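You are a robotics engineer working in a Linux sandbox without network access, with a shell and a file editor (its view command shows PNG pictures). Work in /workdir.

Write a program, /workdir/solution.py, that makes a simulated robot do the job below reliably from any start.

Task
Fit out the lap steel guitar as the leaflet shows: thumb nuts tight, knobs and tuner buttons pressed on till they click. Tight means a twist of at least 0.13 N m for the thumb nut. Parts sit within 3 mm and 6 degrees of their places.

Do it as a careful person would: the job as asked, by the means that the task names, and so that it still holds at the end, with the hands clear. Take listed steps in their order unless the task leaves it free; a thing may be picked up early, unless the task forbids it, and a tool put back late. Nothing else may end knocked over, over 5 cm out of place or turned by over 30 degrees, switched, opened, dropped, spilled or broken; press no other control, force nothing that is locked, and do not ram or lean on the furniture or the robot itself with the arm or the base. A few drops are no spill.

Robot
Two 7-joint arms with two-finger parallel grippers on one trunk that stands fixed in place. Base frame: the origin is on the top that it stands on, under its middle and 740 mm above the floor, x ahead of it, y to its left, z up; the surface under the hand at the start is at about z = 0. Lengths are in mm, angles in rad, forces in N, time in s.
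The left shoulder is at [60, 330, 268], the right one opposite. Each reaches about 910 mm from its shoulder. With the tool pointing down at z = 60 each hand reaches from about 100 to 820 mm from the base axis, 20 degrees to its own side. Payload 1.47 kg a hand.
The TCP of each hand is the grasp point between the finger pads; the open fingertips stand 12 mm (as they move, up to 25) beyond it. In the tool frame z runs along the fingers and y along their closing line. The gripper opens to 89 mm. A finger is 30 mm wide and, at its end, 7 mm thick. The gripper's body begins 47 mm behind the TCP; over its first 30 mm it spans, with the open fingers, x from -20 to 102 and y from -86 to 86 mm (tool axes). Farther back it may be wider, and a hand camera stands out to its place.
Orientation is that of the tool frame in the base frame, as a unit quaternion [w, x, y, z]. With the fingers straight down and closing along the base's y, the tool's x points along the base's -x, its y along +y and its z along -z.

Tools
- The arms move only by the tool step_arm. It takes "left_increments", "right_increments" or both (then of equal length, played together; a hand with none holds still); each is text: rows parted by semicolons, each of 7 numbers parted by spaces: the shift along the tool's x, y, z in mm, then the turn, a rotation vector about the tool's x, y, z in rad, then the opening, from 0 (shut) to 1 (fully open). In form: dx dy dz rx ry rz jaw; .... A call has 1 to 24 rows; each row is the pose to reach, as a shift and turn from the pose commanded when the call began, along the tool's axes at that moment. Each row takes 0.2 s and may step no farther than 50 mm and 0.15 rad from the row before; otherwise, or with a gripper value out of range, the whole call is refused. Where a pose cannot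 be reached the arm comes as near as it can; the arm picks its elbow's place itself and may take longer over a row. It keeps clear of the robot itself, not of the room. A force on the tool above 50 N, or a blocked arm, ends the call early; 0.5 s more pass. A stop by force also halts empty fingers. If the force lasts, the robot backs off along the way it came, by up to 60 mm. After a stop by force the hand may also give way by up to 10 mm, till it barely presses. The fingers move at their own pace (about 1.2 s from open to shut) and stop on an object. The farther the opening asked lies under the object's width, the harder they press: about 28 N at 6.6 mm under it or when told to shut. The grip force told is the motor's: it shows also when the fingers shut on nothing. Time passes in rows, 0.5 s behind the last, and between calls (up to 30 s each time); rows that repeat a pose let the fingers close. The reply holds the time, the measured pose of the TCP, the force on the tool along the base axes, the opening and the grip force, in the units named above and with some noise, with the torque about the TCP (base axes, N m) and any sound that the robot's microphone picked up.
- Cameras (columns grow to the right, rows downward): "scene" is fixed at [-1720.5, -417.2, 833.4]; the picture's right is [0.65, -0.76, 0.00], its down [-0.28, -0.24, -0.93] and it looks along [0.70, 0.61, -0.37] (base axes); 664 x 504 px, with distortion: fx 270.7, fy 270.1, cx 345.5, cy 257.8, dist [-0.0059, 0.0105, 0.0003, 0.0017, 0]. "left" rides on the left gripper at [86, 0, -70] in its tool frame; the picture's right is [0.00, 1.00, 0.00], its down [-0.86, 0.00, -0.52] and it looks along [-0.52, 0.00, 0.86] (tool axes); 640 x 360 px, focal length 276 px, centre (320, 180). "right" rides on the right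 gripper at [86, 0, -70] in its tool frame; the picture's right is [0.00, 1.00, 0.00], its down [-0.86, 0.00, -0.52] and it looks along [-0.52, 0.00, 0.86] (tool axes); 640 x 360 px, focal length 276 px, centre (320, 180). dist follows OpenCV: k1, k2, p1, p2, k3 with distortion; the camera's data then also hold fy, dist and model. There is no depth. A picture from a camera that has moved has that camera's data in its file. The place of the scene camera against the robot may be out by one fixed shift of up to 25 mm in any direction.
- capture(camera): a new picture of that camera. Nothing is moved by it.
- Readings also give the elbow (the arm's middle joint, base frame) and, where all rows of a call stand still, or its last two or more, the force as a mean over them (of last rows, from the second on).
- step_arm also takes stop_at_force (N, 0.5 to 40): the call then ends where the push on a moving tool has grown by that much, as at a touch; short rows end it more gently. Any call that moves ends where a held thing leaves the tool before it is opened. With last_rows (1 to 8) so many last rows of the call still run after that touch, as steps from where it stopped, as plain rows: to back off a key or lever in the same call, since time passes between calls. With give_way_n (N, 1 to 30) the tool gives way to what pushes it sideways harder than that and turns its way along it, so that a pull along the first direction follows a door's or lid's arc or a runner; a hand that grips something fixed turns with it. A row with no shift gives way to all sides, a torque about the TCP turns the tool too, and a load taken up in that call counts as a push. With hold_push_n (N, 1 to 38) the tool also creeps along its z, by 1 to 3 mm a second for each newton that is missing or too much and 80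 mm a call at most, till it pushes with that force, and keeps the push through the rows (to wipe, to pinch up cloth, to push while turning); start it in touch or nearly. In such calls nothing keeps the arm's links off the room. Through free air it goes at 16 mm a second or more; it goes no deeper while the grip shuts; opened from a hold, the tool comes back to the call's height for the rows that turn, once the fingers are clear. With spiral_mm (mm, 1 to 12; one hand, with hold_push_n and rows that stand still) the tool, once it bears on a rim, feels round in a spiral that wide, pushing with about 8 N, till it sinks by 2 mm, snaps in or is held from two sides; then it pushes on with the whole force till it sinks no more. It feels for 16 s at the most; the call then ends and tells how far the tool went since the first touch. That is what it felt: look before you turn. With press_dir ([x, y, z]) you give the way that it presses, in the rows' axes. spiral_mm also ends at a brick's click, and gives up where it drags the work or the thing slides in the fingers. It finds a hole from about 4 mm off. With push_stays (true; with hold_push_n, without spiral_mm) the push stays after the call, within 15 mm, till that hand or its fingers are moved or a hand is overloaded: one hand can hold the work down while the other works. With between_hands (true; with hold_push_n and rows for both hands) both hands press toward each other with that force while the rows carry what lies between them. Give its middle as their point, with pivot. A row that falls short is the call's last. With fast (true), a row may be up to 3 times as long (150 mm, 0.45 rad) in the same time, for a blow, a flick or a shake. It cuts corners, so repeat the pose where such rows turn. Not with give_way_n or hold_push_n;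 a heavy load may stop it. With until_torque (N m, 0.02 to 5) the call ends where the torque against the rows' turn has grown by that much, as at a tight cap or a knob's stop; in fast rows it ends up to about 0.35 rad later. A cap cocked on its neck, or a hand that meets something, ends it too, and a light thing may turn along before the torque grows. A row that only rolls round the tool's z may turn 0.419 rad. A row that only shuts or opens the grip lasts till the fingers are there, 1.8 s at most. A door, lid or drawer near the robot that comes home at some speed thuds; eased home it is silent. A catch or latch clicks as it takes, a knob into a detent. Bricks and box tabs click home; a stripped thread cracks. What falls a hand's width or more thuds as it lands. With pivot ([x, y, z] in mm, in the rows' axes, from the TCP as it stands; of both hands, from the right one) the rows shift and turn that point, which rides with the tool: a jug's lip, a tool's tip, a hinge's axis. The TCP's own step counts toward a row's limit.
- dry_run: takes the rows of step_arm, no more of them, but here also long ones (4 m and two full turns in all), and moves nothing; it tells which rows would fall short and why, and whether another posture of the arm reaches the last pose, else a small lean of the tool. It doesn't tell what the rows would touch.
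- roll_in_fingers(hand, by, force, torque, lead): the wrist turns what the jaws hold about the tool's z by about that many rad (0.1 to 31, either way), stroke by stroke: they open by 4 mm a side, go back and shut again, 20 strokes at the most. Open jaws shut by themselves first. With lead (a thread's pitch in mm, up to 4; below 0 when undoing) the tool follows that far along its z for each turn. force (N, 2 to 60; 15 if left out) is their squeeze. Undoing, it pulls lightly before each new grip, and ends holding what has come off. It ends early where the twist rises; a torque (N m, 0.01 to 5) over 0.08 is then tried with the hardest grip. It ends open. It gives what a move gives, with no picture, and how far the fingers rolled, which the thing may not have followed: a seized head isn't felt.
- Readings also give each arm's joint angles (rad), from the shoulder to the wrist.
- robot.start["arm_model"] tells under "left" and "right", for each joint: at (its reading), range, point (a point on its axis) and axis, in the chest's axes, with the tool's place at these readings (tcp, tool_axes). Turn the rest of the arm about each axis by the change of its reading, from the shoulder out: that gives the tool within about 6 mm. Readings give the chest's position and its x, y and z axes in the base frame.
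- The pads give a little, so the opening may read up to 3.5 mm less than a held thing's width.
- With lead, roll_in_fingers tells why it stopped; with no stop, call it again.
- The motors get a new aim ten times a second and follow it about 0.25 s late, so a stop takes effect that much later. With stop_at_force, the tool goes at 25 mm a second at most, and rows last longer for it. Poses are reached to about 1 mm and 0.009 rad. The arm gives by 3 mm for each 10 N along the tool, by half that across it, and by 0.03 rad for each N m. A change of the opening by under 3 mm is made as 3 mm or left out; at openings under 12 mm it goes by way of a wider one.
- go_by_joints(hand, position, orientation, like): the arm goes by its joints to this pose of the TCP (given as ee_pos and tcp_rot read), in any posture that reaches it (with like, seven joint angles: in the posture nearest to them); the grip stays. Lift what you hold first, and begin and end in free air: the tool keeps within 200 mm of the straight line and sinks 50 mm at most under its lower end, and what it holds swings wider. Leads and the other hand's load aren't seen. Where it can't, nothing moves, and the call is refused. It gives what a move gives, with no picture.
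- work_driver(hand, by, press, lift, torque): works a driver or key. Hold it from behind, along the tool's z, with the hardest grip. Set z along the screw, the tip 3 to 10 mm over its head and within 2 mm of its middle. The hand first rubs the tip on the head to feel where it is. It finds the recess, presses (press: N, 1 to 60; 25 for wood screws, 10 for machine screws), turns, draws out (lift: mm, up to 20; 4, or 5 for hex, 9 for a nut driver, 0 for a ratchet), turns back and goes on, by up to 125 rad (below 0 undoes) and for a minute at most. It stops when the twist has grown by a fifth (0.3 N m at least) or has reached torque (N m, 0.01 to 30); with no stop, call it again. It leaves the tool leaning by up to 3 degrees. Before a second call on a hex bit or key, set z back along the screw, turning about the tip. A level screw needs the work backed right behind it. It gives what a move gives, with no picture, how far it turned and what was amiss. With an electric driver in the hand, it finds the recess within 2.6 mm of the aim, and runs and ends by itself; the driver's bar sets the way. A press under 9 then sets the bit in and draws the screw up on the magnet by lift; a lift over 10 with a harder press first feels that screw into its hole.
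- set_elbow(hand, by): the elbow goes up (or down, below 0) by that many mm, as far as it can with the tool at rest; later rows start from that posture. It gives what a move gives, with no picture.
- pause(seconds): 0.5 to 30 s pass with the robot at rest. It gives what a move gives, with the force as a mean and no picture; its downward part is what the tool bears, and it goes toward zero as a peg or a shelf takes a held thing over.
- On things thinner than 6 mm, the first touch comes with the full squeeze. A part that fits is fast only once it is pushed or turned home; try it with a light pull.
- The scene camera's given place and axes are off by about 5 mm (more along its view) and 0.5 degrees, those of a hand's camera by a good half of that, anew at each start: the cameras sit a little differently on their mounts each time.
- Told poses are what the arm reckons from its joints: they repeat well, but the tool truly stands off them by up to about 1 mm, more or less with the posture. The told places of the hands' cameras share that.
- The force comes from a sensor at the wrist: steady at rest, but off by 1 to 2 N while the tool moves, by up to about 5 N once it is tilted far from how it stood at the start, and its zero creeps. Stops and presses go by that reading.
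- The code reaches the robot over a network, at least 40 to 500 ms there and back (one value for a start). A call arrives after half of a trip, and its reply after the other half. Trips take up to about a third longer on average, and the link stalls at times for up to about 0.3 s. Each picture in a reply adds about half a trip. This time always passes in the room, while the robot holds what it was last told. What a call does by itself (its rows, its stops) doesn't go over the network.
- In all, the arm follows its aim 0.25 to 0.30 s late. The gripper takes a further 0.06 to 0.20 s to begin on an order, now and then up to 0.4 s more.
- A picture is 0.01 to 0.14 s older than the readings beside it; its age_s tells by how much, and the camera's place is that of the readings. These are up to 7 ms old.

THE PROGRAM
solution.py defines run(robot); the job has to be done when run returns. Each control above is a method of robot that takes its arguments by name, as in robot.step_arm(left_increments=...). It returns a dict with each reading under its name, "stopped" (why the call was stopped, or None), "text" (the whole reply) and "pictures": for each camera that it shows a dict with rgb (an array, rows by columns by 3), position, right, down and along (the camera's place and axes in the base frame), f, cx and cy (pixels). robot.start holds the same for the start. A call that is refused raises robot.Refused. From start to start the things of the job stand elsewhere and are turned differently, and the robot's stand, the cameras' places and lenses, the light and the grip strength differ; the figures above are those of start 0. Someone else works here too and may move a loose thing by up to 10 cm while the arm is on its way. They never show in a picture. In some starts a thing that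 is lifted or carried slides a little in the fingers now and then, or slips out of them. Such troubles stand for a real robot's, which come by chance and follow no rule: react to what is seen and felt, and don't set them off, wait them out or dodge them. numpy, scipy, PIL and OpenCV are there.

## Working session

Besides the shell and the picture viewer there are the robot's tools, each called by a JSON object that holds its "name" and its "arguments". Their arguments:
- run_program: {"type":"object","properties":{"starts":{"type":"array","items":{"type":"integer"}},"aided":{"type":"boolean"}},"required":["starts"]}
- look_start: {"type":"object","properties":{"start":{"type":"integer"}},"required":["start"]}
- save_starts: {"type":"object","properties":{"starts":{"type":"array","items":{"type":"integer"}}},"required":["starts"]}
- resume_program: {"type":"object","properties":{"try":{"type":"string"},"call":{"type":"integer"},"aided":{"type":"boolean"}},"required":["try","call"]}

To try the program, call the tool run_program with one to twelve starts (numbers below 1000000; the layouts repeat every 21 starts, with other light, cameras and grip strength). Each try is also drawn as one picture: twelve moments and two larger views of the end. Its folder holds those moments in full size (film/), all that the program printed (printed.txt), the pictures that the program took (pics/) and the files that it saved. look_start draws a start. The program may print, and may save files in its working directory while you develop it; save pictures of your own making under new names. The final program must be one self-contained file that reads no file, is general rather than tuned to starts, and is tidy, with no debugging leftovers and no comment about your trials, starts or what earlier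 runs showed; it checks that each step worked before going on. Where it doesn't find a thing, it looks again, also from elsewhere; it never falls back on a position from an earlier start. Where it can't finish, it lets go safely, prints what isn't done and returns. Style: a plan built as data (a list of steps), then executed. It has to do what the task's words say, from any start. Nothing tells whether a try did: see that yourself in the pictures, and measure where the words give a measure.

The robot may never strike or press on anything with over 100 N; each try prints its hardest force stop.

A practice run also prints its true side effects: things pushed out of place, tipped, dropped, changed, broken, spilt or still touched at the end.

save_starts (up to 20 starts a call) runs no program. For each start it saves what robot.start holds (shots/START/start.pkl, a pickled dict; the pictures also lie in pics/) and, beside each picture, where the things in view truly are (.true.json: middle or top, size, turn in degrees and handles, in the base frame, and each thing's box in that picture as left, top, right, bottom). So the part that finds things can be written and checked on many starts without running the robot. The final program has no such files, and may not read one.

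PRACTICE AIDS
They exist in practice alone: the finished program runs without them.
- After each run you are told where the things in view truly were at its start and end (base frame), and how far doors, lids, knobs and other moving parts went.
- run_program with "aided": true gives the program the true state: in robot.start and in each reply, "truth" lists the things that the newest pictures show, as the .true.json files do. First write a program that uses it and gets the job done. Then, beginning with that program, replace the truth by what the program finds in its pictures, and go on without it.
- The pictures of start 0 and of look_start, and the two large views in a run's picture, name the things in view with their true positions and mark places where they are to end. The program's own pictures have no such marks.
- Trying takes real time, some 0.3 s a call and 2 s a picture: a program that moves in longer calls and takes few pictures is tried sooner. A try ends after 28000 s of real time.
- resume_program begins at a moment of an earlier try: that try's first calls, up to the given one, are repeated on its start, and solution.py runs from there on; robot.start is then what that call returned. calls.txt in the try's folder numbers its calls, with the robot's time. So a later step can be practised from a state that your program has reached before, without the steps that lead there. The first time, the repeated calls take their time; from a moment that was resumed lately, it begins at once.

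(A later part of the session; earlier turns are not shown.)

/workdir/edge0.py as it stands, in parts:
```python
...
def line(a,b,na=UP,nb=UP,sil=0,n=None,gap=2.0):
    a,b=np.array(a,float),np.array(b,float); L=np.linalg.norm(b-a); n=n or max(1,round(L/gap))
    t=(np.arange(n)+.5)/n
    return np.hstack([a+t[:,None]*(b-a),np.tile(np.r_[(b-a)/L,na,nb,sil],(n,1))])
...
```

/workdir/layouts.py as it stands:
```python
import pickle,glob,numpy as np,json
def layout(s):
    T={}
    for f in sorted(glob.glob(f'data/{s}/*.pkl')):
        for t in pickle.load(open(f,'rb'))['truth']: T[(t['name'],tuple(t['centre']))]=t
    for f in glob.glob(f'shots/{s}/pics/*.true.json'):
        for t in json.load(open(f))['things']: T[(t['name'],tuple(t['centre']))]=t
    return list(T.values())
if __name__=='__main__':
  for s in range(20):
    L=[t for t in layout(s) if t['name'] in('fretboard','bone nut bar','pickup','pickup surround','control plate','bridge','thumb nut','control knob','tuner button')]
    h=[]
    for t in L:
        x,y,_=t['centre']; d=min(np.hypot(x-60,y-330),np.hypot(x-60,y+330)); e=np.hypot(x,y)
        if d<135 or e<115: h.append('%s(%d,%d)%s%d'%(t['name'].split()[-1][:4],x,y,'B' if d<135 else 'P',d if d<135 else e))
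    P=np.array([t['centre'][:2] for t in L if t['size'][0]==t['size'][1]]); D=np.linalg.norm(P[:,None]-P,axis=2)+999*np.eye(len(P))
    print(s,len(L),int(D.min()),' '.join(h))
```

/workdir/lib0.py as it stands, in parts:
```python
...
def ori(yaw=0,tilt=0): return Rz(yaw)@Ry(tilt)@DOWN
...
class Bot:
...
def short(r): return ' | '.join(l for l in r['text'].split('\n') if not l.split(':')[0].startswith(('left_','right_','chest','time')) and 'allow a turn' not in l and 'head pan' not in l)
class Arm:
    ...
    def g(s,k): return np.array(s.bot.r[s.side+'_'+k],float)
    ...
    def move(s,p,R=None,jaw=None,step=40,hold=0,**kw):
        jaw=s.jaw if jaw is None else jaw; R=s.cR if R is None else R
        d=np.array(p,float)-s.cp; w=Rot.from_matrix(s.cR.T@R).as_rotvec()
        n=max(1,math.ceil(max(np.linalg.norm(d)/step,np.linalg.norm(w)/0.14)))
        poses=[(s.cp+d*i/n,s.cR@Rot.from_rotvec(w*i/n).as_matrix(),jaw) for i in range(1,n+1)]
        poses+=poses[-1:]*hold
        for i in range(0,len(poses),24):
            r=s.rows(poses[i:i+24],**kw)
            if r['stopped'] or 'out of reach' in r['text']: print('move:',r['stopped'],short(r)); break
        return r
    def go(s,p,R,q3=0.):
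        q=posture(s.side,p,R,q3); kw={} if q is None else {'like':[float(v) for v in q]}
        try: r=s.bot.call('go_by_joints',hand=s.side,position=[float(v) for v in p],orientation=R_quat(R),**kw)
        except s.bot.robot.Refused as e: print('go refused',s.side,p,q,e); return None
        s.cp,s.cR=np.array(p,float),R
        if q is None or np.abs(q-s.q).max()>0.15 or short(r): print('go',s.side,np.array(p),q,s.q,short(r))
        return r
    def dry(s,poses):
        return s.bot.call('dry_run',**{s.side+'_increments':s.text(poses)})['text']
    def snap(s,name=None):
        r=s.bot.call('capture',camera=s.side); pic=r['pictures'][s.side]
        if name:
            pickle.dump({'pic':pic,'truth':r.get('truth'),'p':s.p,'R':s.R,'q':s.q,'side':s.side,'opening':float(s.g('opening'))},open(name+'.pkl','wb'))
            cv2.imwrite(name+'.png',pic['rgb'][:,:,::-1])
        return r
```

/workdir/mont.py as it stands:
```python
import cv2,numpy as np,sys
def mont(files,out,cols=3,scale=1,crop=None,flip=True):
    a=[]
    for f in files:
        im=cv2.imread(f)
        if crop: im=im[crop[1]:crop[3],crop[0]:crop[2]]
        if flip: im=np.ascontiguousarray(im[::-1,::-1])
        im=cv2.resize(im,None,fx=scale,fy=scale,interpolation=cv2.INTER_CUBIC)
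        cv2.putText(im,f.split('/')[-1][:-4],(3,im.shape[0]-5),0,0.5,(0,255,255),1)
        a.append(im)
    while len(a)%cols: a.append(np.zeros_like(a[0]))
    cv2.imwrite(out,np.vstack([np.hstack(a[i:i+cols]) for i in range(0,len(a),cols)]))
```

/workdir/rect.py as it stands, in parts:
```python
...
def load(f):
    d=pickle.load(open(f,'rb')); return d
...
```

{"name": "run_program", "arguments": {"starts": [0], "aided": true}}

```text
start 0: the program ran to its end; ended at 79 s after 34 calls; force stops 0; side effects: none; picture: runs/011_start0/film.png
truly, at the start (base frame, mm): fretboard middle [260.0, 235.0, 15.0], turned -90.0 degrees; pickup middle [246.0, -41.0, 15.0], turned -8.0 degrees; pickup surround middle [226.0, -165.0, 5.0], turned 6.0 degrees; control plate middle [118.0, -142.0, 14.0], turned -66.0 degrees; bridge middle [259.0, -269.0, 9.0], turned 1.0 degrees; lap steel body middle [372.0, 55.0, 30.0], turned -90.0 degrees; leaflet middle [597.0, 153.0, 133.0], turned -89.0 degrees; long batten rest middle [260.0, 235.0, 6.0], turned -90.0 degrees; tin of wax middle [330.0, -470.0, 16.0], turned -90.0 degrees; short batten rest middle [118.0, -142.0, 6.0], turned -66.0 degrees
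truly, at the end (base frame, mm): fretboard middle [366.0, 95.0, 43.0], turned -89.0 degrees; bone nut bar middle [128.0, 49.0, 12.0], turned 18.0 degrees; pickup middle [246.0, -41.0, 15.0], turned -8.0 degrees; pickup surround middle [226.0, -165.0, 5.0], turned 6.0 degrees; control plate middle [118.0, -142.0, 14.0], turned -66.0 degrees; bridge middle [259.0, -269.0, 9.0], turned 1.0 degrees; thumb nut middle [212.0, -254.0, 7.0], turned -86.0 degrees; thumb nut middle [213.0, -318.0, 7.0], turned -128.0 degrees; control knob middle [172.0, 26.0, 9.0], turned -95.0 degrees; tuner button middle [137.0, 286.0, 10.0], turned -89.0 degrees; tuner button middle [96.0, 159.0, 10.0], turned -121.0 degrees; tuner button middle [109.0, 109.0, 10.0], turned -88.0 degrees; tuner button middle [193.0, 185.0, 10.0], turned -96.0 degrees; tuner button middle [178.0, 85.0, 10.0], turned -54.0 degrees; lap steel body middle [367.0, 61.0, 30.0], turned -89.0 degrees; leaflet middle [597.0, 153.0, 133.0], turned -89.0 degrees
he row's line, as far along as the tool got | stopped in row 7 (right hand): the force on the tool changed by as much as was asked; the commanded pose now lies on the row's line, as far along as the tool got
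move: stopped in row 7 (right hand): the force on the tool changed by as much as was asked; the commanded pose now lies on the row's line, as far along as the tool got stopped in row 7 (right hand): the force on the tool changed by as much as was asked; the commanded pose now lies on the row's line, as far along as the tool got
touch 88 12.0 t 30.9 p [ 199.9 -439.7   12.3] F [-0.5 -0.2  0.7] T [ 0.01 -0.05  0.01] op 88.8 g 0.3 | stopped in row 7 (right hand): the force on the tool changed by as much as was asked; the commanded pose now lies on the row's line, as far along as the tool got | stopped in row 7 (right hand): the force on the tool changed by as much as was asked; the commanded pose now lies on the row's line, as far along as the tool got
down t 42.6 p [260.2 234.9  34.2] F [ 0.1 -0.1 -0.1] T [0.01 0.02 0.  ] op 76.0 g 0.0 | None | 
shut t 45.4 p [260.2 234.9  34.2] F [-0.4  0.   1.1] T [0.25 0.11 0.1 ] op 57.9 g 27.5 | None | 
up t 47.3 p [259.6 235.4 100. ] F [ 0.1  0.  -1.3] T [0.   0.01 0.01] op 57.9 g 27.1 | None | 
over t 52.8 p [372.3  88.   71.5] F [ 0.   0.3 -1.4] T [-0.04  0.    0.01] op 57.9 g 27.5 | None | 
move: stopped in row 12 (left hand): the force on the tool changed by as much as was asked; the commanded pose now lies on the row's line, as far along as the tool got stopped in row 12 (left hand): the force on the tool changed by as much as was asked; the commanded pose now lies on the row's line, as far along as the tool got
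touch t 56.7 p [372.2  87.8  62.8] F [-0.8  0.2  0.5] T [-0.03 -0.05 -0.04] op 57.9 g 27.2 | stopped in row 12 (left hand): the force on the tool changed by as much as was asked; the commanded pose now lies on the row's line, as far along as the tool got | stopped in row 12 (left hand): the force on the tool changed by as much as was asked; the commanded pose now lies on the row's line, as far along as the tool got
spiral t 74.2 p [366.6  92.2  62. ] F [ 0.4 -2.8 -0.7] T [-0.15  0.01  0.48] op 57.9 g 28.1 | None | the left tool went since the first touch: [-5.9, 4.6, -0.2]
open t 76.3 p [366.2  93.   61.6] F [-0.1 -0.1 -0.2] T [ 0.01 -0.01  0.  ] op 76.5 g 0.1 | None | 
[{'name': 'fretboard', 'centre': [366.0, 95.0, 43.0], 'size': [410.0, 58.0, 6.0], 'yaw': -89.0, 'tilt': 0, 'foot_top_z': [40.0, 46.0]}]
```

```bash
cd /workdir; grep -E '^touch' runs/011_start0/printed.txt | cut -c1-120; ls runs/011_start0; python -c "
from mont import *
mont(['runs/011_start0/f%d.png'%i for i in (1,2,3,5)],'v/a.png',2,0.8)"
```

```text
touch 20 25.0 t 14.9 p [ 199.9 -439.9   25.3] F [-0.2  0.4  0.7] T [-0.07 -0.04  0.  ] op 20.0 g 0.1 | stopped in row 7 
touch 40 23.8 t 20.3 p [ 200.  -440.1   24.2] F [-0.4  0.3  0.7] T [-0.02 -0.06  0.  ] op 40.0 g 0.0 | stopped in row 7 
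touch 60 20.8 t 25.6 p [ 200.  -440.2   21.3] F [-0.5  0.2  0.9] T [-0.06 -0.08 -0.01] op 60.0 g 0.0 | stopped in row 7 
touch 88 12.0 t 30.9 p [ 199.9 -439.7   12.3] F [-0.5 -0.2  0.7] T [ 0.01 -0.05  0.01] op 88.8 g 0.3 | stopped in row 7 
touch t 56.7 p [372.2  87.8  62.8] F [-0.8  0.2  0.5] T [-0.03 -0.05 -0.04] op 57.9 g 27.2 | stopped in row 12 (left han
calls.txt
f0.pkl
f0.png
f1.pkl
f1.png
f2.pkl
f2.png
f3.pkl
f3.png
f4.pkl
f4.png
f5.pkl
f5.png
film
film.png
pics
printed.txt
solution.py
```

View /workdir/v/a.png

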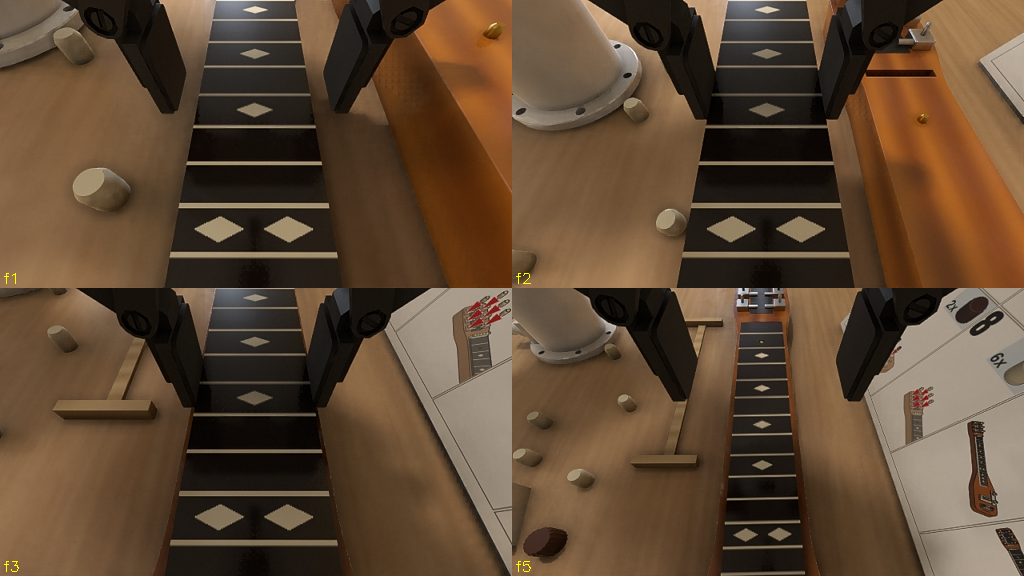

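```bash
cd /workdir; python -c "
import pickle; print(pickle.load(open('geo2.pkl','rb'))[0])"
cat > body.py <<'EOF'
def tip(w):
    y=35.465-(88.9-w)/2; return 12+math.sqrt(55**2-y*y)-42.04
def rep(a,r,tag):
    print(tag,'t',r.get('time'),'p',a.p,'F',a.g('wrist_force'),'T',a.g('ft_torque'),'op',a.g('opening'),'g',a.g('grip_force'),'|',('STOP' if r['stopped'] else ''),short(r)[:150] if 'changed by as much' not in r['text'] else '')
def run(robot):
    B=Bot(robot,400,1200); L=Arm(B,'left'); R=Arm(B,'right')
    b=np.array([372,55.])
    def job(a,n,xy,yaw,w,zg,to,yaw2,ztop,zlow,push=0,name=None):
        t=tip(w); o=(w+16)/88.8
        a.go([*xy,130],ori(yaw)); a.move([*xy,zg+t+25],jaw=o); a.snap(n+'0'); a.move([*xy,zg+t],hold=2)
        r=a.move(a.cp,jaw=0); rep(a,r,n+' shut'); a.snap(n+'1')
        a.move([*xy,130]); to=b+to
        a.go([*to,130],ori(yaw2)); a.move([*to,ztop+zg+t+3],hold=2); a.snap(n+'2')
        r=a.move([*to,zlow+zg+t],step=1.5,stop_at_force=4); rep(a,r,n+' touch bottom=%.1f'%(a.p[2]-zg-t))
        if push:
            r=a.move(a.cp,hold=15,hold_push_n=push); rep(a,r,n+' push bottom=%.1f'%(a.p[2]-zg-t))
        a.snap(n+'3'); a.move(a.cp,jaw=o); a.move([*to,130]); r=a.snap(n+'4'); print([(t['centre'],t['yaw'],t['tilt'],t['foot_top_z']) for t in r['truth'] if t['name'] in(name,'lap steel body') and np.hypot(*(t['centre'][:2]-(to if t['name']==name else b)))<20])
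    R.go([250,-560,260],ori(130)); L.go([300,200,260],ori(180,15))
    job(L,'bar',(128,49),108,8,17,(0,245),180,40,15,name='bone nut bar')
    job(L,'but',(193,185),180,16,10,(-28,285),180,60,40,push=30,name='tuner button')
    L.go([300,400,260],ori(190)); L.go([250,560,260],ori(230))
    job(R,'pick',(246,-41),262,22,22,(0,-273),180,40,10,name='pickup')
    job(R,'plate',(118,-142),114,28,12.5,(64,-247),90,56-12,38-12,name='control plate')
    job(R,'sur',(226,-165),276,42,2,(0,-273),180,56,38,name='pickup surround')
    job(R,'bri',(259,-269),271,26,3,(0,-337),180,60,38,name='bridge')
    job(R,'knob',(172,26),180,23,8,(64,-217),180,56,40,push=30,name='control knob')
    job(R,'nut',(212,-254),180,18,7,(-30,-337),180,60,45,name='thumb nut')
EOF
sed -i "s/if r\['stopped'\] or 'out of reach' in r\['text'\]: print('move:',r\['stopped'\],short(r)); break/if r['stopped'] or 'out of reach' in r['text']:\n                if 'changed by as much' not in r['text']: print('move:',short(r)[:200])\n                break/" lib0.py; cat lib0.py body.py > solution.py
```

```text
{'zt': 40.14, 'hy': -363.21, 'hs': 10.03, 'hr': 1.98, 'sy': -337.1, 'sx': 30.01, 'sr': 2.55, 'py': -272.83, 'pw': 22.71, 'pl': 70.84, 'kx': 64.12, 'k1': -217.05, 'k2': -277.05, 'kr': 2.83, 'd1': 195.2, 'd2': -114.65, 'dr': 2.74, 'ny': 245.14, 'nw': 8.52, 'nl': 58.6, 'b0': 271.19, 'b1': 371.1, 'bw': 34.0, 'ty': 321.23, 'ts': 36.0, 'tx': 28.03, 'tw': 20.13, 'tl': 17.91, 'tz': 48.18, 'tr': 2.31, 'tt': 60.0, 'st': 60.0, 'kt': 56.32, 'dt': 45.93, 'tip': 1.83}
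```

{"name": "run_program", "arguments": {"starts": [0], "aided": true}}

```text
start 0: the program ran to its end; ended at 208 s after 126 calls; force stops 1, the hardest at 86 N; side effects: none; picture: runs/012_start0/film.png
truly, at the start (base frame, mm): fretboard middle [260.0, 235.0, 15.0], turned -90.0 degrees; pickup middle [246.0, -41.0, 15.0], turned -8.0 degrees; pickup surround middle [226.0, -165.0, 5.0], turned 6.0 degrees; control plate middle [118.0, -142.0, 14.0], turned -66.0 degrees; bridge middle [259.0, -269.0, 9.0], turned 1.0 degrees; lap steel body middle [372.0, 55.0, 30.0], turned -90.0 degrees; leaflet middle [597.0, 153.0, 133.0], turned -89.0 degrees; long batten rest middle [260.0, 235.0, 6.0], turned -90.0 degrees; tin of wax middle [330.0, -470.0, 16.0], turned -90.0 degrees; short batten rest middle [118.0, -142.0, 6.0], turned -66.0 degrees
truly, at the end (base frame, mm): fretboard middle [260.0, 235.0, 15.0], turned -90.0 degrees; bone nut bar middle [373.0, 298.0, 44.0], turned 88.0 degrees; pickup middle [359.0, -220.0, 41.0], turned -91.0 degrees; pickup surround middle [359.0, -220.0, 45.0], turned -91.0 degrees; control plate middle [423.0, -195.0, 42.0], turned -92.0 degrees; bridge middle [259.0, -269.0, 9.0], turned 1.0 degrees; thumb nut middle [212.0, -254.0, 7.0], turned -86.0 degrees; thumb nut middle [213.0, -318.0, 7.0], turned -128.0 degrees; control knob middle [713.0, -178.0, 11.0], turned 116.0 degrees; control knob middle [164.0, -33.0, 9.0], turned -111.0 degrees; tuner button middle [137.0, 286.0, 10.0], turned -89.0 degrees; tuner button middle [155.0, 349.0, 10.0], turned -77.0 degrees; tuner button middle [96.0, 159.0, 10.0], turned -121.0 degrees; tuner button middle [109.0, 109.0, 10.0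], turned -88.0 degrees; tuner button middle [346.0, 338.0, 59.0], turned -99.0 degrees; tuner button middle [178.0, 85.0, 10.0], turned -54.0 degrees
], -90.0, 0, [0.0, 60.0])]
sur shut t 116.9 p [ 225.8 -165.1   25.6] F [-0.1  0.2  0. ] T [-0.02 -0.03  0.  ] op 41.9 g 27.4 |  
sur touch bottom=40.0 t 127.9 p [ 372.5 -217.8   65.6] F [-0.3  0.9  0.5] T [-0.1  -0.07  0.01] op 41.9 g 27.3 | STOP 
[([372.0, -218.0, 45.0], -90.0, 0, [40.0, 49.0]), ([372.0, 55.0, 30.0], -90.0, 0, [0.0, 60.0])]
move: stops so far: 1, the hardest at 86 N | stopped in row 2 (right hand): the force on the tool passed its limit at 86 N (the readings are from after the stop); the commanded pose is now the measured one
bri shut t 145.1 p [ 260.5 -268.2   36.9] F [-8.3  1.5 25.1] T [-0.18  0.48 -0.04] op 29.1 g 19.7 |  stops so far: 1, the hardest at 86 N
go right [ 372. -282.  130.] [ 0.15 -0.38  0.    2.72  0.    0.8   0.15] [ 0.14 -0.38  0.02  2.72  0.    0.8   0.15] stops so far: 1, the hardest at 86 N
bri touch bottom=38.4 t 156.3 p [ 371.6 -282.2   66.2] F [-0.2  0.5  0.3] T [-0.07 -0.04  0.  ] op 29.1 g 19.8 |  stops so far: 1, the hardest at 86 N
[]
go right [172  26 130] [ 1.27 -0.17  0.    2.53  0.    0.78  1.27] [ 1.22 -0.17  0.04  2.53  0.01  0.78  1.26] stops so far: 1, the hardest at 86 N
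knob shut t 167.9 p [172.   25.9  32.8] F [-0.4  0.4  0.1] T [-0.05 -0.08  0.01] op 22.7 g 27.7 |  stops so far: 1, the hardest at 86 N
go right [ 436. -162.  130.] [ 0.42 -0.05  0.    2.4   0.    0.79  0.42] [ 0.45 -0.05 -0.02  2.4  -0.01  0.79  0.43] stops so far: 1, the hardest at 86 N
knob touch bottom=51.5 t 178.0 p [ 437.4 -162.2   84.4] F [ 1.2  0.8 -0.3] T [-0.05 -0.09  0.01] op 22.7 g 27.5 | STOP 
knob push bottom=36.3 t 182.2 p [ 443.2 -160.7   69.2] F [-1.4 -4.5 29.7] T [-0.18  0.16  0.03] op 22.4 g 28.3 |  stops so far: 1, the hardest at 86 N
[([366.0, 53.0, 30.0], -92.0, 0, [0.0, 60.0])]
go right [ 212 -254  130] [ 0.46 -1.2   0.    3.13  0.    1.22  0.46] [ 0.46 -1.21  0.01  3.13  0.01  1.22  0.45] stops so far: 1, the hardest at 86 N
move: right hand out of reach, approached as far as the arm can: row 1 (row 1: the arm would meet the robot's body; short by 24.0 mm and 0.0 rad) | stops so far: 1, the hardest at 86 N
nut shut t 194.1 p [ 212.1 -254.3   55.9] F [-0.2  0.6 -0.3] T [-0.08 -0.04  0.01] op 0.0 g 22.5 |  stops so far: 1, the hardest at 86 N
go right [ 342. -282.  130.] [ 0.17 -0.5   0.    2.81  0.    0.83  0.17] [ 0.17 -0.5   0.01  2.81  0.    0.84  0.17] stops so far: 1, the hardest at 86 N
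nut touch bottom=52.6 t 203.3 p [ 342.7 -281.8   84.6] F [-0.8  0.4  0.8] T [-0.08 -0.06  0.01] op 0.0 g 22.7 | STOP 
[]
```

```bash
cd /workdir; head -22 runs/012_start0/printed.txt | cut -c1-220; python -c "
from mont import *
mont(['runs/012_start0/%s.png'%i for i in 'bar1 bar2 bar4 but1 but2 but4 pick1 pick2 pick4 plate1 sur1 sur4 bri0 bri1 knob2'.split()],'v/a.png',3,1,crop=(110,60,530,330))"
```

```text
bar shut t 15.7 p [127.5  49.3  41.3] F [0.  0.1 0. ] T [-0.01  0.01  0.  ] op 8.0 g 28.1 |  
bar touch bottom=31.5 t 25.4 p [372.  300.2  73.2] F [0.2 0.  0.3] T [0. 0. 0.] op 8.0 g 28.3 | STOP 
[([372.0, 300.0, 44.0], 90.0, 0, [32.0, 55.0])]
but shut t 37.5 p [192.4 185.3  34.9] F [ 0.3 -0.1  0.1] T [0.02 0.04 0.  ] op 15.7 g 27.7 |  
but touch bottom=50.2 t 47.9 p [344.3 340.1  85.2] F [0.  0.1 0.8] T [-0.01  0.01  0.01] op 15.7 g 27.7 | STOP 
but push bottom=48.6 t 52.0 p [344.4 339.8  83.6] F [-14.2  -0.2  29.7] T [-0.03  0.37  0.02] op 15.7 g 28.1 |  heard: snap
[([344.0, 340.0, 59.0], -97.0, 0, [49.0, 68.0])]
pick shut t 69.2 p [245.7 -41.2  47.1] F [-0.1  0.1  0.3] T [-0.02 -0.03  0.  ] op 22.1 g 27.8 |  
pick touch bottom=26.3 t 79.2 p [ 372.3 -217.7   73.2] F [0.2 0.4 0.8] T [-0.06  0.09  0.  ] op 22.1 g 27.5 | STOP 
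[([372.0, -218.0, 41.0], -90.0, 0, [26.0, 55.0])]
plate shut t 91.9 p [ 117.9 -142.3   37.8] F [-0.1  0.5  0. ] T [-0.04 -0.01  0.  ] op 28.0 g 27.4 |  
plate touch bottom=28.1 t 103.2 p [ 436.  -192.2   65.3] F [-0.1  0.1  0.6] T [0.   0.01 0.01] op 28.0 g 28.0 | STOP 
[([436.0, -191.0, 42.0], -90.0, 0, [40.0, 44.0]), ([372.0, 55.0, 30.0], -90.0, 0, [0.0, 60.0])]
sur shut t 116.9 p [ 225.8 -165.1   25.6] F [-0.1  0.2  0. ] T [-0.02 -0.03  0.  ] op 41.9 g 27.4 |  
sur touch bottom=40.0 t 127.9 p [ 372.5 -217.8   65.6] F [-0.3  0.9  0.5] T [-0.1  -0.07  0.01] op 41.9 g 27.3 | STOP 
[([372.0, -218.0, 45.0], -90.0, 0, [40.0, 49.0]), ([372.0, 55.0, 30.0], -90.0, 0, [0.0, 60.0])]
move: stops so far: 1, the hardest at 86 N | stopped in row 2 (right hand): the force on the tool passed its limit at 86 N (the readings are from after the stop); the commanded pose is now the measured one
bri shut t 145.1 p [ 260.5 -268.2   36.9] F [-8.3  1.5 25.1] T [-0.18  0.48 -0.04] op 29.1 g 19.7 |  stops so far: 1, the hardest at 86 N
go right [ 372. -282.  130.] [ 0.15 -0.38  0.    2.72  0.    0.8   0.15] [ 0.14 -0.38  0.02  2.72  0.    0.8   0.15] stops so far: 1, the hardest at 86 N
bri touch bottom=38.4 t 156.3 p [ 371.6 -282.2   66.2] F [-0.2  0.5  0.3] T [-0.07 -0.04  0.  ] op 29.1 g 19.8 |  stops so far: 1, the hardest at 86 N
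[]
go right [172  26 130] [ 1.27 -0.17  0.    2.53  0.    0.78  1.27] [ 1.22 -0.17  0.04  2.53  0.01  0.78  1.26] stops so far: 1, the hardest at 86 N
```

View /workdir/v/a.png

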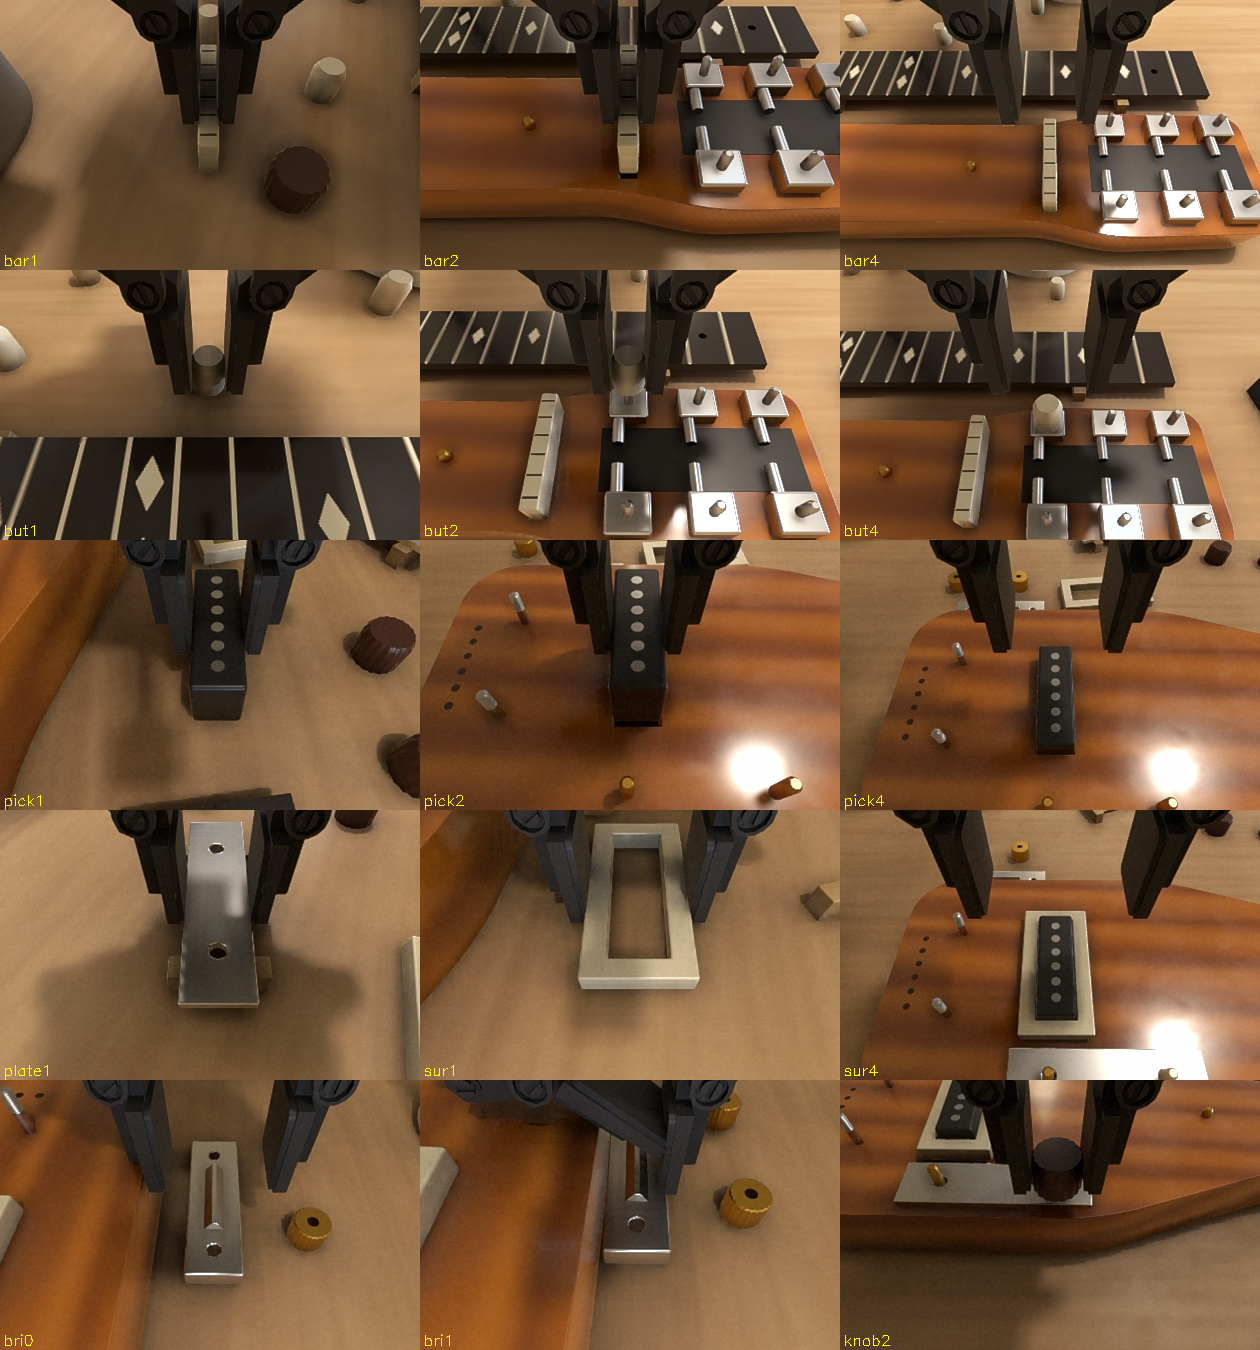

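```bash
cd /workdir
python - <<'EOF'
from layouts import *
from lib0 import *
for s in range(20):
    L=layout(s); g=lambda n:[t for t in L if t['name']==n]
    b=np.array(g('fretboard')[0]['centre'][:2])+[112,-180]
    print(s,b.astype(int),' '.join('%s(%d,%d,%d)'%(n.split()[-1][:4],*(t['centre'][:2]-b),t['yaw']) for n in['pickup','pickup surround','bridge','control plate','bone nut bar','leaflet'] for t in g(n)[:1]))
for s in (0,1):
  for f in sorted(glob.glob(f'data/{s}/*L*.pkl')):
    d=pickle.load(open(f,'rb')); p=d['pic']; Rc=np.array([p['right'],p['down'],p['along']]).T
    print(f,d['R'].T@(p['position']-d['p']),p['position']-d['p']-d['R']@[86,0,-70],np.degrees(Rot.from_matrix(d['R'].T@Rc).as_rotvec()))
EOF
cat > body.py <<'EOF'
CAMR=np.array([[0,1,0],[-.857,0,-.515],[-.515,0,.857]]).T
def lookpose(C,T):
    a=np.array(T,float)-C; a/=np.linalg.norm(a); r=np.cross([0,0,1],a); r/=np.linalg.norm(r); d=np.cross(a,r)
    R=Rot.from_matrix(np.array([r,d,a]).T@CAMR.T).as_matrix(); return np.array(C)-R@[86,0,-70],R
def run(robot):
    B=Bot(robot,100,600); L=Arm(B,'left'); R=Arm(B,'right')
    R.go([250,-560,260],ori(130))
    L.go([330,130,200],ori(180))
    R.go(*lookpose([330,-190,270],[330,130,270]))
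    L.move(L.cp,jaw=30/88.8,hold=5)
    for i,yaw in enumerate([180,270,90]):
        L.go([330,130,200],ori(yaw)); R.snap('h%d'%i); print(L.p,L.R.round(2).tolist())
    L.move(L.cp,jaw=1,hold=5); R.snap('h3')
    L.go([250,560,260],ori(230))
    R.go(*lookpose([330,0,250],[60,330,200])); R.snap('h4'); print(L.q)
    R.go(*lookpose([380,-150,250],[0,0,200])); R.snap('h5')
EOF
cat lib0.py body.py > solution.py
```

```text
0 [372  55] pick(-126,-96,-8) surr(-146,-220,6) brid(-113,-324,1) plat(-254,-197,-66) bar(-244,-6,18) leaf(225,98,-89)
1 [372  55] pick(-137,-97,-5) surr(-167,-204,23) brid(-132,-332,20) plat(-263,-131,-96) bar(-208,22,11) leaf(226,32,-94)
2 [372  55] pick(-143,-78,-6) surr(-136,-179,6) brid(-142,-344,-9) plat(-221,-223,-107) bar(-237,-45,-9) leaf(210,-5,-87)
3 [322 105] pick(-134,-94,7) surr(-138,-201,8) brid(-123,-357,9) plat(-232,-223,-79) bar(-195,11,21) leaf(203,137,-92)
4 [372  55] pick(-143,-99,-8) surr(-155,-215,-10) brid(-140,-320,1) plat(-238,-213,-68) bar(-232,40,-6)
5 [372  55] pick(-146,-81,6) surr(-155,-219,-5) brid(-132,-376,17) plat(-258,-121,-112) bar(-219,8,-4) leaf(221,59,-97)
6 [372  55] pick(-120,-103,1) surr(-166,-209,4) brid(-122,-336,-8) plat(-274,-145,-105) bar(-204,29,-27) leaf(219,132,-86)
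7 [322   5] pick(-124,-76,5) surr(-151,-190,4) brid(-138,-322,-6) plat(-250,-146,-80) bar(-232,-8,24) leaf(206,32,-92)
8 [372 -45] pick(-114,-85,0) surr(-158,-192,0) brid(-142,-355,11) plat(-283,-88,-68) bar(-184,28,16) leaf(223,44,-87)
9 [322   5] pick(-118,-91,10) surr(-168,-198,-12) brid(-133,-366,29) plat(-248,-120,-72) bar(-230,47,8) leaf(205,34,-88)
10 [372 -45] pick(-114,-110,4) surr(-125,-219,-1) brid(-145,-344,5) plat(-203,-212,-89) bar(-217,6,2) leaf(230,35,-93)
11 [372  55] pick(-141,-91,6) surr(-122,-194,-1) brid(-127,-335,9) plat(-209,-212,-74) bar(-232,-85,10) leaf(228,9,-88)
12 [372 -45] pick(-121,-79,10) surr(-157,-220,-18) brid(-139,-346,-4) plat(-233,-205,-86) bar(-181,6,17) leaf(220,57,-97)
13 [372 -45] pick(-142,-79,18) surr(-146,-252,9) brid(-124,-370,5) plat(-264,-89,-74) bar(-203,14,7) leaf(213,10,-92)
14 [372 -45] pick(-124,-78,17) surr(-142,-181,-1) brid(-132,-314,20) plat(-260,-169,-75) bar(-218,28,27) leaf(208,39,-93)
15 [372  55] pick(-112,-100,1) surr(-132,-227,-12) brid(-121,-365,-13) plat(-211,-197,-79) bar(-206,1,-32) leaf(219,-39,-88)
16 [372 -45] pick(-124,-102,-11) surr(-158,-227,-5) brid(-124,-356,9) plat(-264,-179,-97) bar(-222,-13,0) leaf(229,-26,-86)
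17 [372 -45] pick(-125,-106,0) surr(-145,-216,2) brid(-127,-373,-2) plat(-276,-130,-111) bar(-241,-17,-13) leaf(227,107,-87)
18 [322   5] pick(-129,-97,9) surr(-129,-217,1) brid(-134,-370,-7) plat(-210,-219,-102) bar(-216,16,4) leaf(200,-10,-90)
19 [ 372 -145] pick(-118,-81,-11) surr(-184,-189,-15) brid(-133,-339,13) plat(-265,-73,-61) bar(-199,21,18) leaf(219,34,-90)
data/0/calL0.pkl [ 85.7   -0.36 -71.3 ] [-0.3   0.36  1.3 ] [-24.25 -24.37  87.64]
data/0/calL1.pkl [ 85.4    0.26 -71.16] [-0.45  0.48  1.16] [-24.35 -24.34  87.54]
data/0/calL2.pkl [ 86.81  -1.02 -71.  ] [-0.68  1.11  1.  ] [-24.45 -24.38  87.59]
data/0/topL0.pkl [ 86.41  -0.18 -71.33] [0.01 0.19 1.39] [-24.42 -24.44  87.8 ]
data/0/topL1.pkl [ 85.38   0.05 -71.37] [-0.96 -0.06  1.16] [-24.35 -24.38  88.09]
data/0/topL2.pkl [ 85.79  -1.08 -70.99] [-0.46  1.07  0.9 ] [-24.64 -24.23  87.63]
data/1/calL0.pkl [ 87.16  -0.35 -71.07] [1.16 0.34 1.07] [-24.48 -24.36  87.48]
data/1/calL1.pkl [ 86.26  -0.68 -71.2 ] [ 0.72 -0.01  1.2 ] [-24.48 -24.4   87.51]
data/1/calL2.pkl [ 86.88   0.49 -70.9 ] [0.76 0.66 0.9 ] [-24.41 -24.45  87.63]
data/1/topL0.pkl [ 87.14  -0.18 -70.64] [0.89 0.34 0.91] [-24.46 -24.34  87.54]
data/1/topL1.pkl [ 87.35  -0.55 -70.63] [1.14 0.55 0.96] [-24.54 -24.39  87.52]
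data/1/topL2.pkl [ 87.21  -0.55 -70.51] [1.04 0.55 0.8 ] [-24.52 -24.49  87.48]
```

{"name": "run_program", "arguments": {"starts": [0], "aided": true}}

```text
start 0: the program ran to its end; ended at 37 s after 17 calls; force stops 0; side effects: none; picture: runs/013_start0/film.png
truly, at the start (base frame, mm): fretboard middle [260.0, 235.0, 15.0], turned -90.0 degrees; pickup middle [246.0, -41.0, 15.0], turned -8.0 degrees; pickup surround middle [226.0, -165.0, 5.0], turned 6.0 degrees; control plate middle [118.0, -142.0, 14.0], turned -66.0 degrees; bridge middle [259.0, -269.0, 9.0], turned 1.0 degrees; lap steel body middle [372.0, 55.0, 30.0], turned -90.0 degrees; leaflet middle [597.0, 153.0, 133.0], turned -89.0 degrees; long batten rest middle [260.0, 235.0, 6.0], turned -90.0 degrees; tin of wax middle [330.0, -470.0, 16.0], turned -90.0 degrees; short batten rest middle [118.0, -142.0, 6.0], turned -66.0 degrees
truly, at the end (base frame, mm): fretboard middle [260.0, 235.0, 15.0], turned -90.0 degrees; bone nut bar middle [128.0, 49.0, 12.0], turned 18.0 degrees; pickup middle [246.0, -41.0, 15.0], turned -8.0 degrees; pickup surround middle [226.0, -165.0, 5.0], turned 6.0 degrees; control plate middle [118.0, -142.0, 14.0], turned -66.0 degrees; bridge middle [259.0, -269.0, 9.0], turned 1.0 degrees; tuner button middle [137.0, 286.0, 10.0], turned -89.0 degrees; tuner button middle [155.0, 349.0, 10.0], turned -77.0 degrees; tuner button middle [96.0, 159.0, 10.0], turned -121.0 degrees; tuner button middle [109.0, 109.0, 10.0], turned -88.0 degrees; tuner button middle [193.0, 185.0, 10.0], turned -96.0 degrees; tuner button middle [178.0, 85.0, 10.0], turned -54.0 degrees; packet of strings middle [330.0, 570.0, 9.0], turned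 -82.0 degrees; lap steel body middle [372.0, 55.0, 30.0], turned -90.0 degrees; short batten rest middle [118.0, -142.0, 6.0], turned -66.0 degrees; banded pack of coasters middle [340.0, 870.0, 12.0], turned -90.0 degrees
[329.9 130.5 200.2] [[1.0, -0.0, 0.0], [-0.0, -1.0, 0.0], [-0.0, -0.0, -1.0]]
[329.7 130.  200. ] [[0.0, 1.0, -0.0], [1.0, -0.0, -0.0], [-0.0, -0.0, -1.0]]
[329.8 130.1 200.1] [[-0.0, -1.0, 0.0], [-1.0, 0.0, -0.0], [-0.0, -0.0, -1.0]]
[-0.87 -0.62 -0.01  2.5  -0.01  1.26  0.  ]
```

```bash
cd /workdir; cat > t.py <<'EOF'
import pickle,numpy as np,cv2
def plane(f,O,U,W,us,ws,s=2.6):
    pic=pickle.load(open(f,'rb'))['pic']
    u=np.arange(us[0],us[1],1/s); w=np.arange(ws[1],ws[0],-1/s)
    D=np.array(O)+u[None,:,None]*np.array(U)+w[:,None,None]*np.array(W)-pic['position']
    z=D@pic['along']; a=319.5+pic['f']*(D@pic['right'])/z; b=179.5+pic['f']*(D@pic['down'])/z
    im=cv2.remap(pic['rgb'][:,:,::-1].copy(),a.astype('f4'),b.astype('f4'),cv2.INTER_CUBIC)
    im=(255*(im/255)**.6).astype('u1')
    for k in range(-400,400,20):
        if us[0]<k<us[1]: x=int((k-us[0])*s); cv2.line(im,(x,0),(x,im.shape[0]),(0,255,255) if k==0 else(0,160,160),1); cv2.putText(im,str(k),(x-8,10),0,.3,(0,0,255),1)
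        if ws[0]<k<ws[1]: y=int((ws[1]-k)*s); cv2.line(im,(0,y),(im.shape[1],y),(0,255,255) if k==0 else(0,160,160),1); cv2.putText(im,str(k),(0,y-1),0,.3,(0,0,255),1)
    return im
r='runs/013_start0/'
a=plane(r+'h0.pkl',[330,130,200],[1,0,0],[0,0,1],(-70,130),(-35,235)); b=plane(r+'h1.pkl',[330,115,200],[1,0,0],[0,0,1],(-70,70),(-35,235)); c=plane(r+'h3.pkl',[330,115,200],[1,0,0],[0,0,1],(-90,90),(-35,235))
cv2.imwrite('v/a.png',np.hstack([a,b,c]))
from mont import *
mont([r+'h4.png',r+'h5.png'],'v/b.png',2,1)
EOF
python t.py
```

```text
(no output)
```

View /workdir/v/a.png

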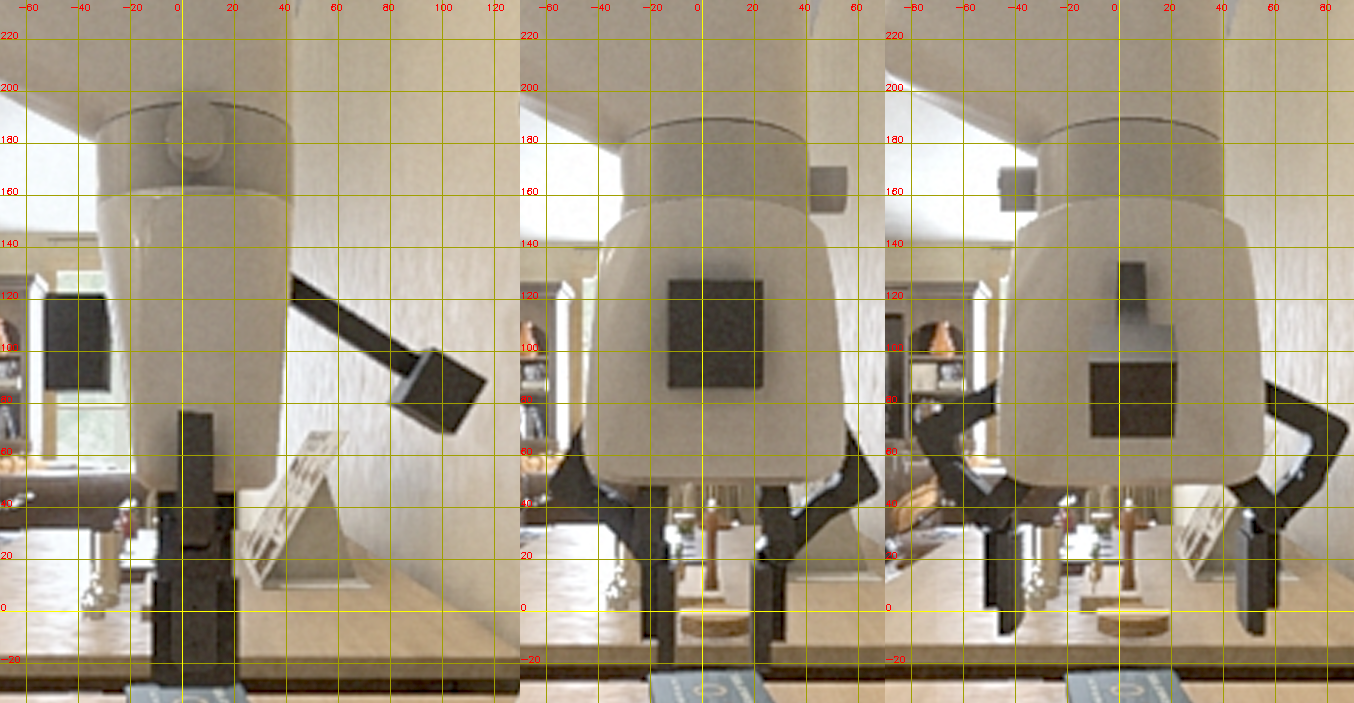

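View /workdir/v/b.png

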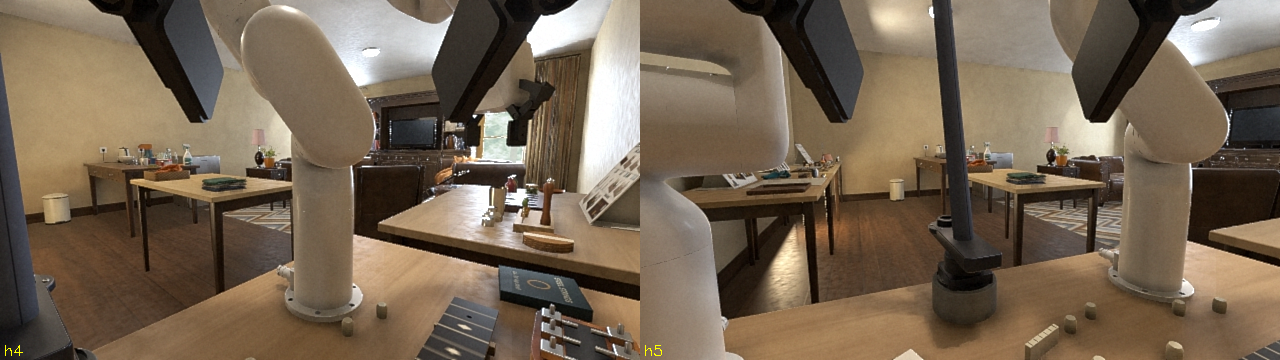

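```bash
cd /workdir
cat > body.py <<'EOF'
def code(t):
    return '#' if 'every row is in reach' in t else 'o' if 'another posture of the arm reaches' in t else '.'
def run(robot):
    B=Bot(robot,2500,1100); L=Arm(B,'left'); R=Arm(B,'right')
    R.go([250,-560,260],ori(130)); L.go([250,560,260],ori(230))
    L.move(L.cp,jaw=.33,hold=4); R.move(R.cp,jaw=.33,hold=4)
    log=[]
    for x,y in [(96,259),(49,-242),(137,286),(30,247),(106,-406),(160,-320),(127,446),(188,-334)]:
        az=math.degrees(math.atan2(y-330*np.sign(y),x-60)); print('POS',x,y,'az',round(az),'t',round(time.time()-B.end+1100))
        for a in (L,R):
            own=(a is L)==(y>0); s=''
            for ang in (0,15,25,35):
                s+=' %2d:'%ang
                for da in ((-135,-90,-60,-30,0,30,60,90,135) if ang==0 else (-60,-30,0,30,60)):
                    Rm=ori(180+az+da,-ang); p=np.array([x,y,8.])-Rm[:,2]*23
                    t=a.dry([(p+[0,0,40],Rm,.33),(p,Rm,.33)]); s+=code(t); log.append((a.side,x,y,ang,da,t))
            print(' own  ' if own else ' other',s)
    print(ori(180,-30)[:,[0,2]].T); pickle.dump(log,open('log.pkl','wb'))
EOF
cat lib0.py body.py > solution.py
```

```text
(no output)
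```

{"name": "run_program", "arguments": {"starts": [0], "aided": true}}

```text
start 0: the program ran to its end; ended at 163 s after 388 calls; force stops 0; side effects: none; picture: runs/014_start0/film.png
truly, at the start (base frame, mm): fretboard middle [260.0, 235.0, 15.0], turned -90.0 degrees; pickup middle [246.0, -41.0, 15.0], turned -8.0 degrees; pickup surround middle [226.0, -165.0, 5.0], turned 6.0 degrees; control plate middle [118.0, -142.0, 14.0], turned -66.0 degrees; bridge middle [259.0, -269.0, 9.0], turned 1.0 degrees; lap steel body middle [372.0, 55.0, 30.0], turned -90.0 degrees; leaflet middle [597.0, 153.0, 133.0], turned -89.0 degrees; long batten rest middle [260.0, 235.0, 6.0], turned -90.0 degrees; tin of wax middle [330.0, -470.0, 16.0], turned -90.0 degrees; short batten rest middle [118.0, -142.0, 6.0], turned -66.0 degrees
truly, at the end (base frame, mm): fretboard middle [260.0, 235.0, 15.0], turned -90.0 degrees; pickup middle [246.0, -41.0, 15.0], turned -8.0 degrees; pickup surround middle [226.0, -165.0, 5.0], turned 6.0 degrees; control plate middle [118.0, -142.0, 14.0], turned -66.0 degrees; bridge middle [259.0, -269.0, 9.0], turned 1.0 degrees; thumb nut middle [212.0, -254.0, 7.0], turned -86.0 degrees; thumb nut middle [213.0, -318.0, 7.0], turned -128.0 degrees; control knob middle [172.0, 26.0, 9.0], turned -95.0 degrees; control knob middle [164.0, -33.0, 9.0], turned -111.0 degrees; tuner button middle [178.0, 85.0, 10.0], turned -54.0 degrees; packet of strings middle [330.0, 570.0, 9.0], turned -82.0 degrees; tin of wax middle [330.0, -470.0, 16.0], turned -90.0 degrees; banded pack of coasters middle [340.0, 870.0, 12.0], turned -90.0 degrees; long batten rest middle [260.0, 235.0, 6.0], turned -90.0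 degrees
POS 96 259 az -63 t 8
 own     0:......... 15:..... 25:..... 35:.oo..
 other   0:......... 15:..... 25:..o.. 35:.oo..
POS 49 -242 az 97 t 34
 other   0:......... 15:..... 25:.#oo. 35:.#oo.
 own     0:......... 15:..... 25:.ooo. 35:.ooo.
POS 137 286 az -30 t 60
 own     0:......... 15:..... 25:..o.. 35:.oo..
 other   0:......... 15:..... 25:..o.. 35:.oo..
POS 30 247 az -110 t 87
 own     0:......... 15:..... 25:..oo. 35:..ooo
 other   0:......... 15:..... 25:..oo. 35:..ooo
POS 106 -406 az -59 t 111
 other   0:......... 15:..... 25:..... 35:.....
 own     0:......... 15:..... 25:.oo.. 35:.ooo.
POS 160 -320 az 6 t 141
 other   0:......... 15:..... 25:..#o. 35:..#o.
 own     0:......... 15:..o.. 25:.o#o. 35:.o#o.
POS 127 446 az 60 t 168
 own     0:o..oooo.o 15:##### 25:##### 35:#####
 other   0:......... 15:..... 25:..... 35:.....
POS 188 -334 az -2 t 193
 other   0:......... 15:.o##o 25:..### 35:...##
 own     0:...o..... 15:o#### 25:##### 35:#####
[[ 0.87 -0.   -0.5 ]
 [-0.5   0.   -0.87]]
```

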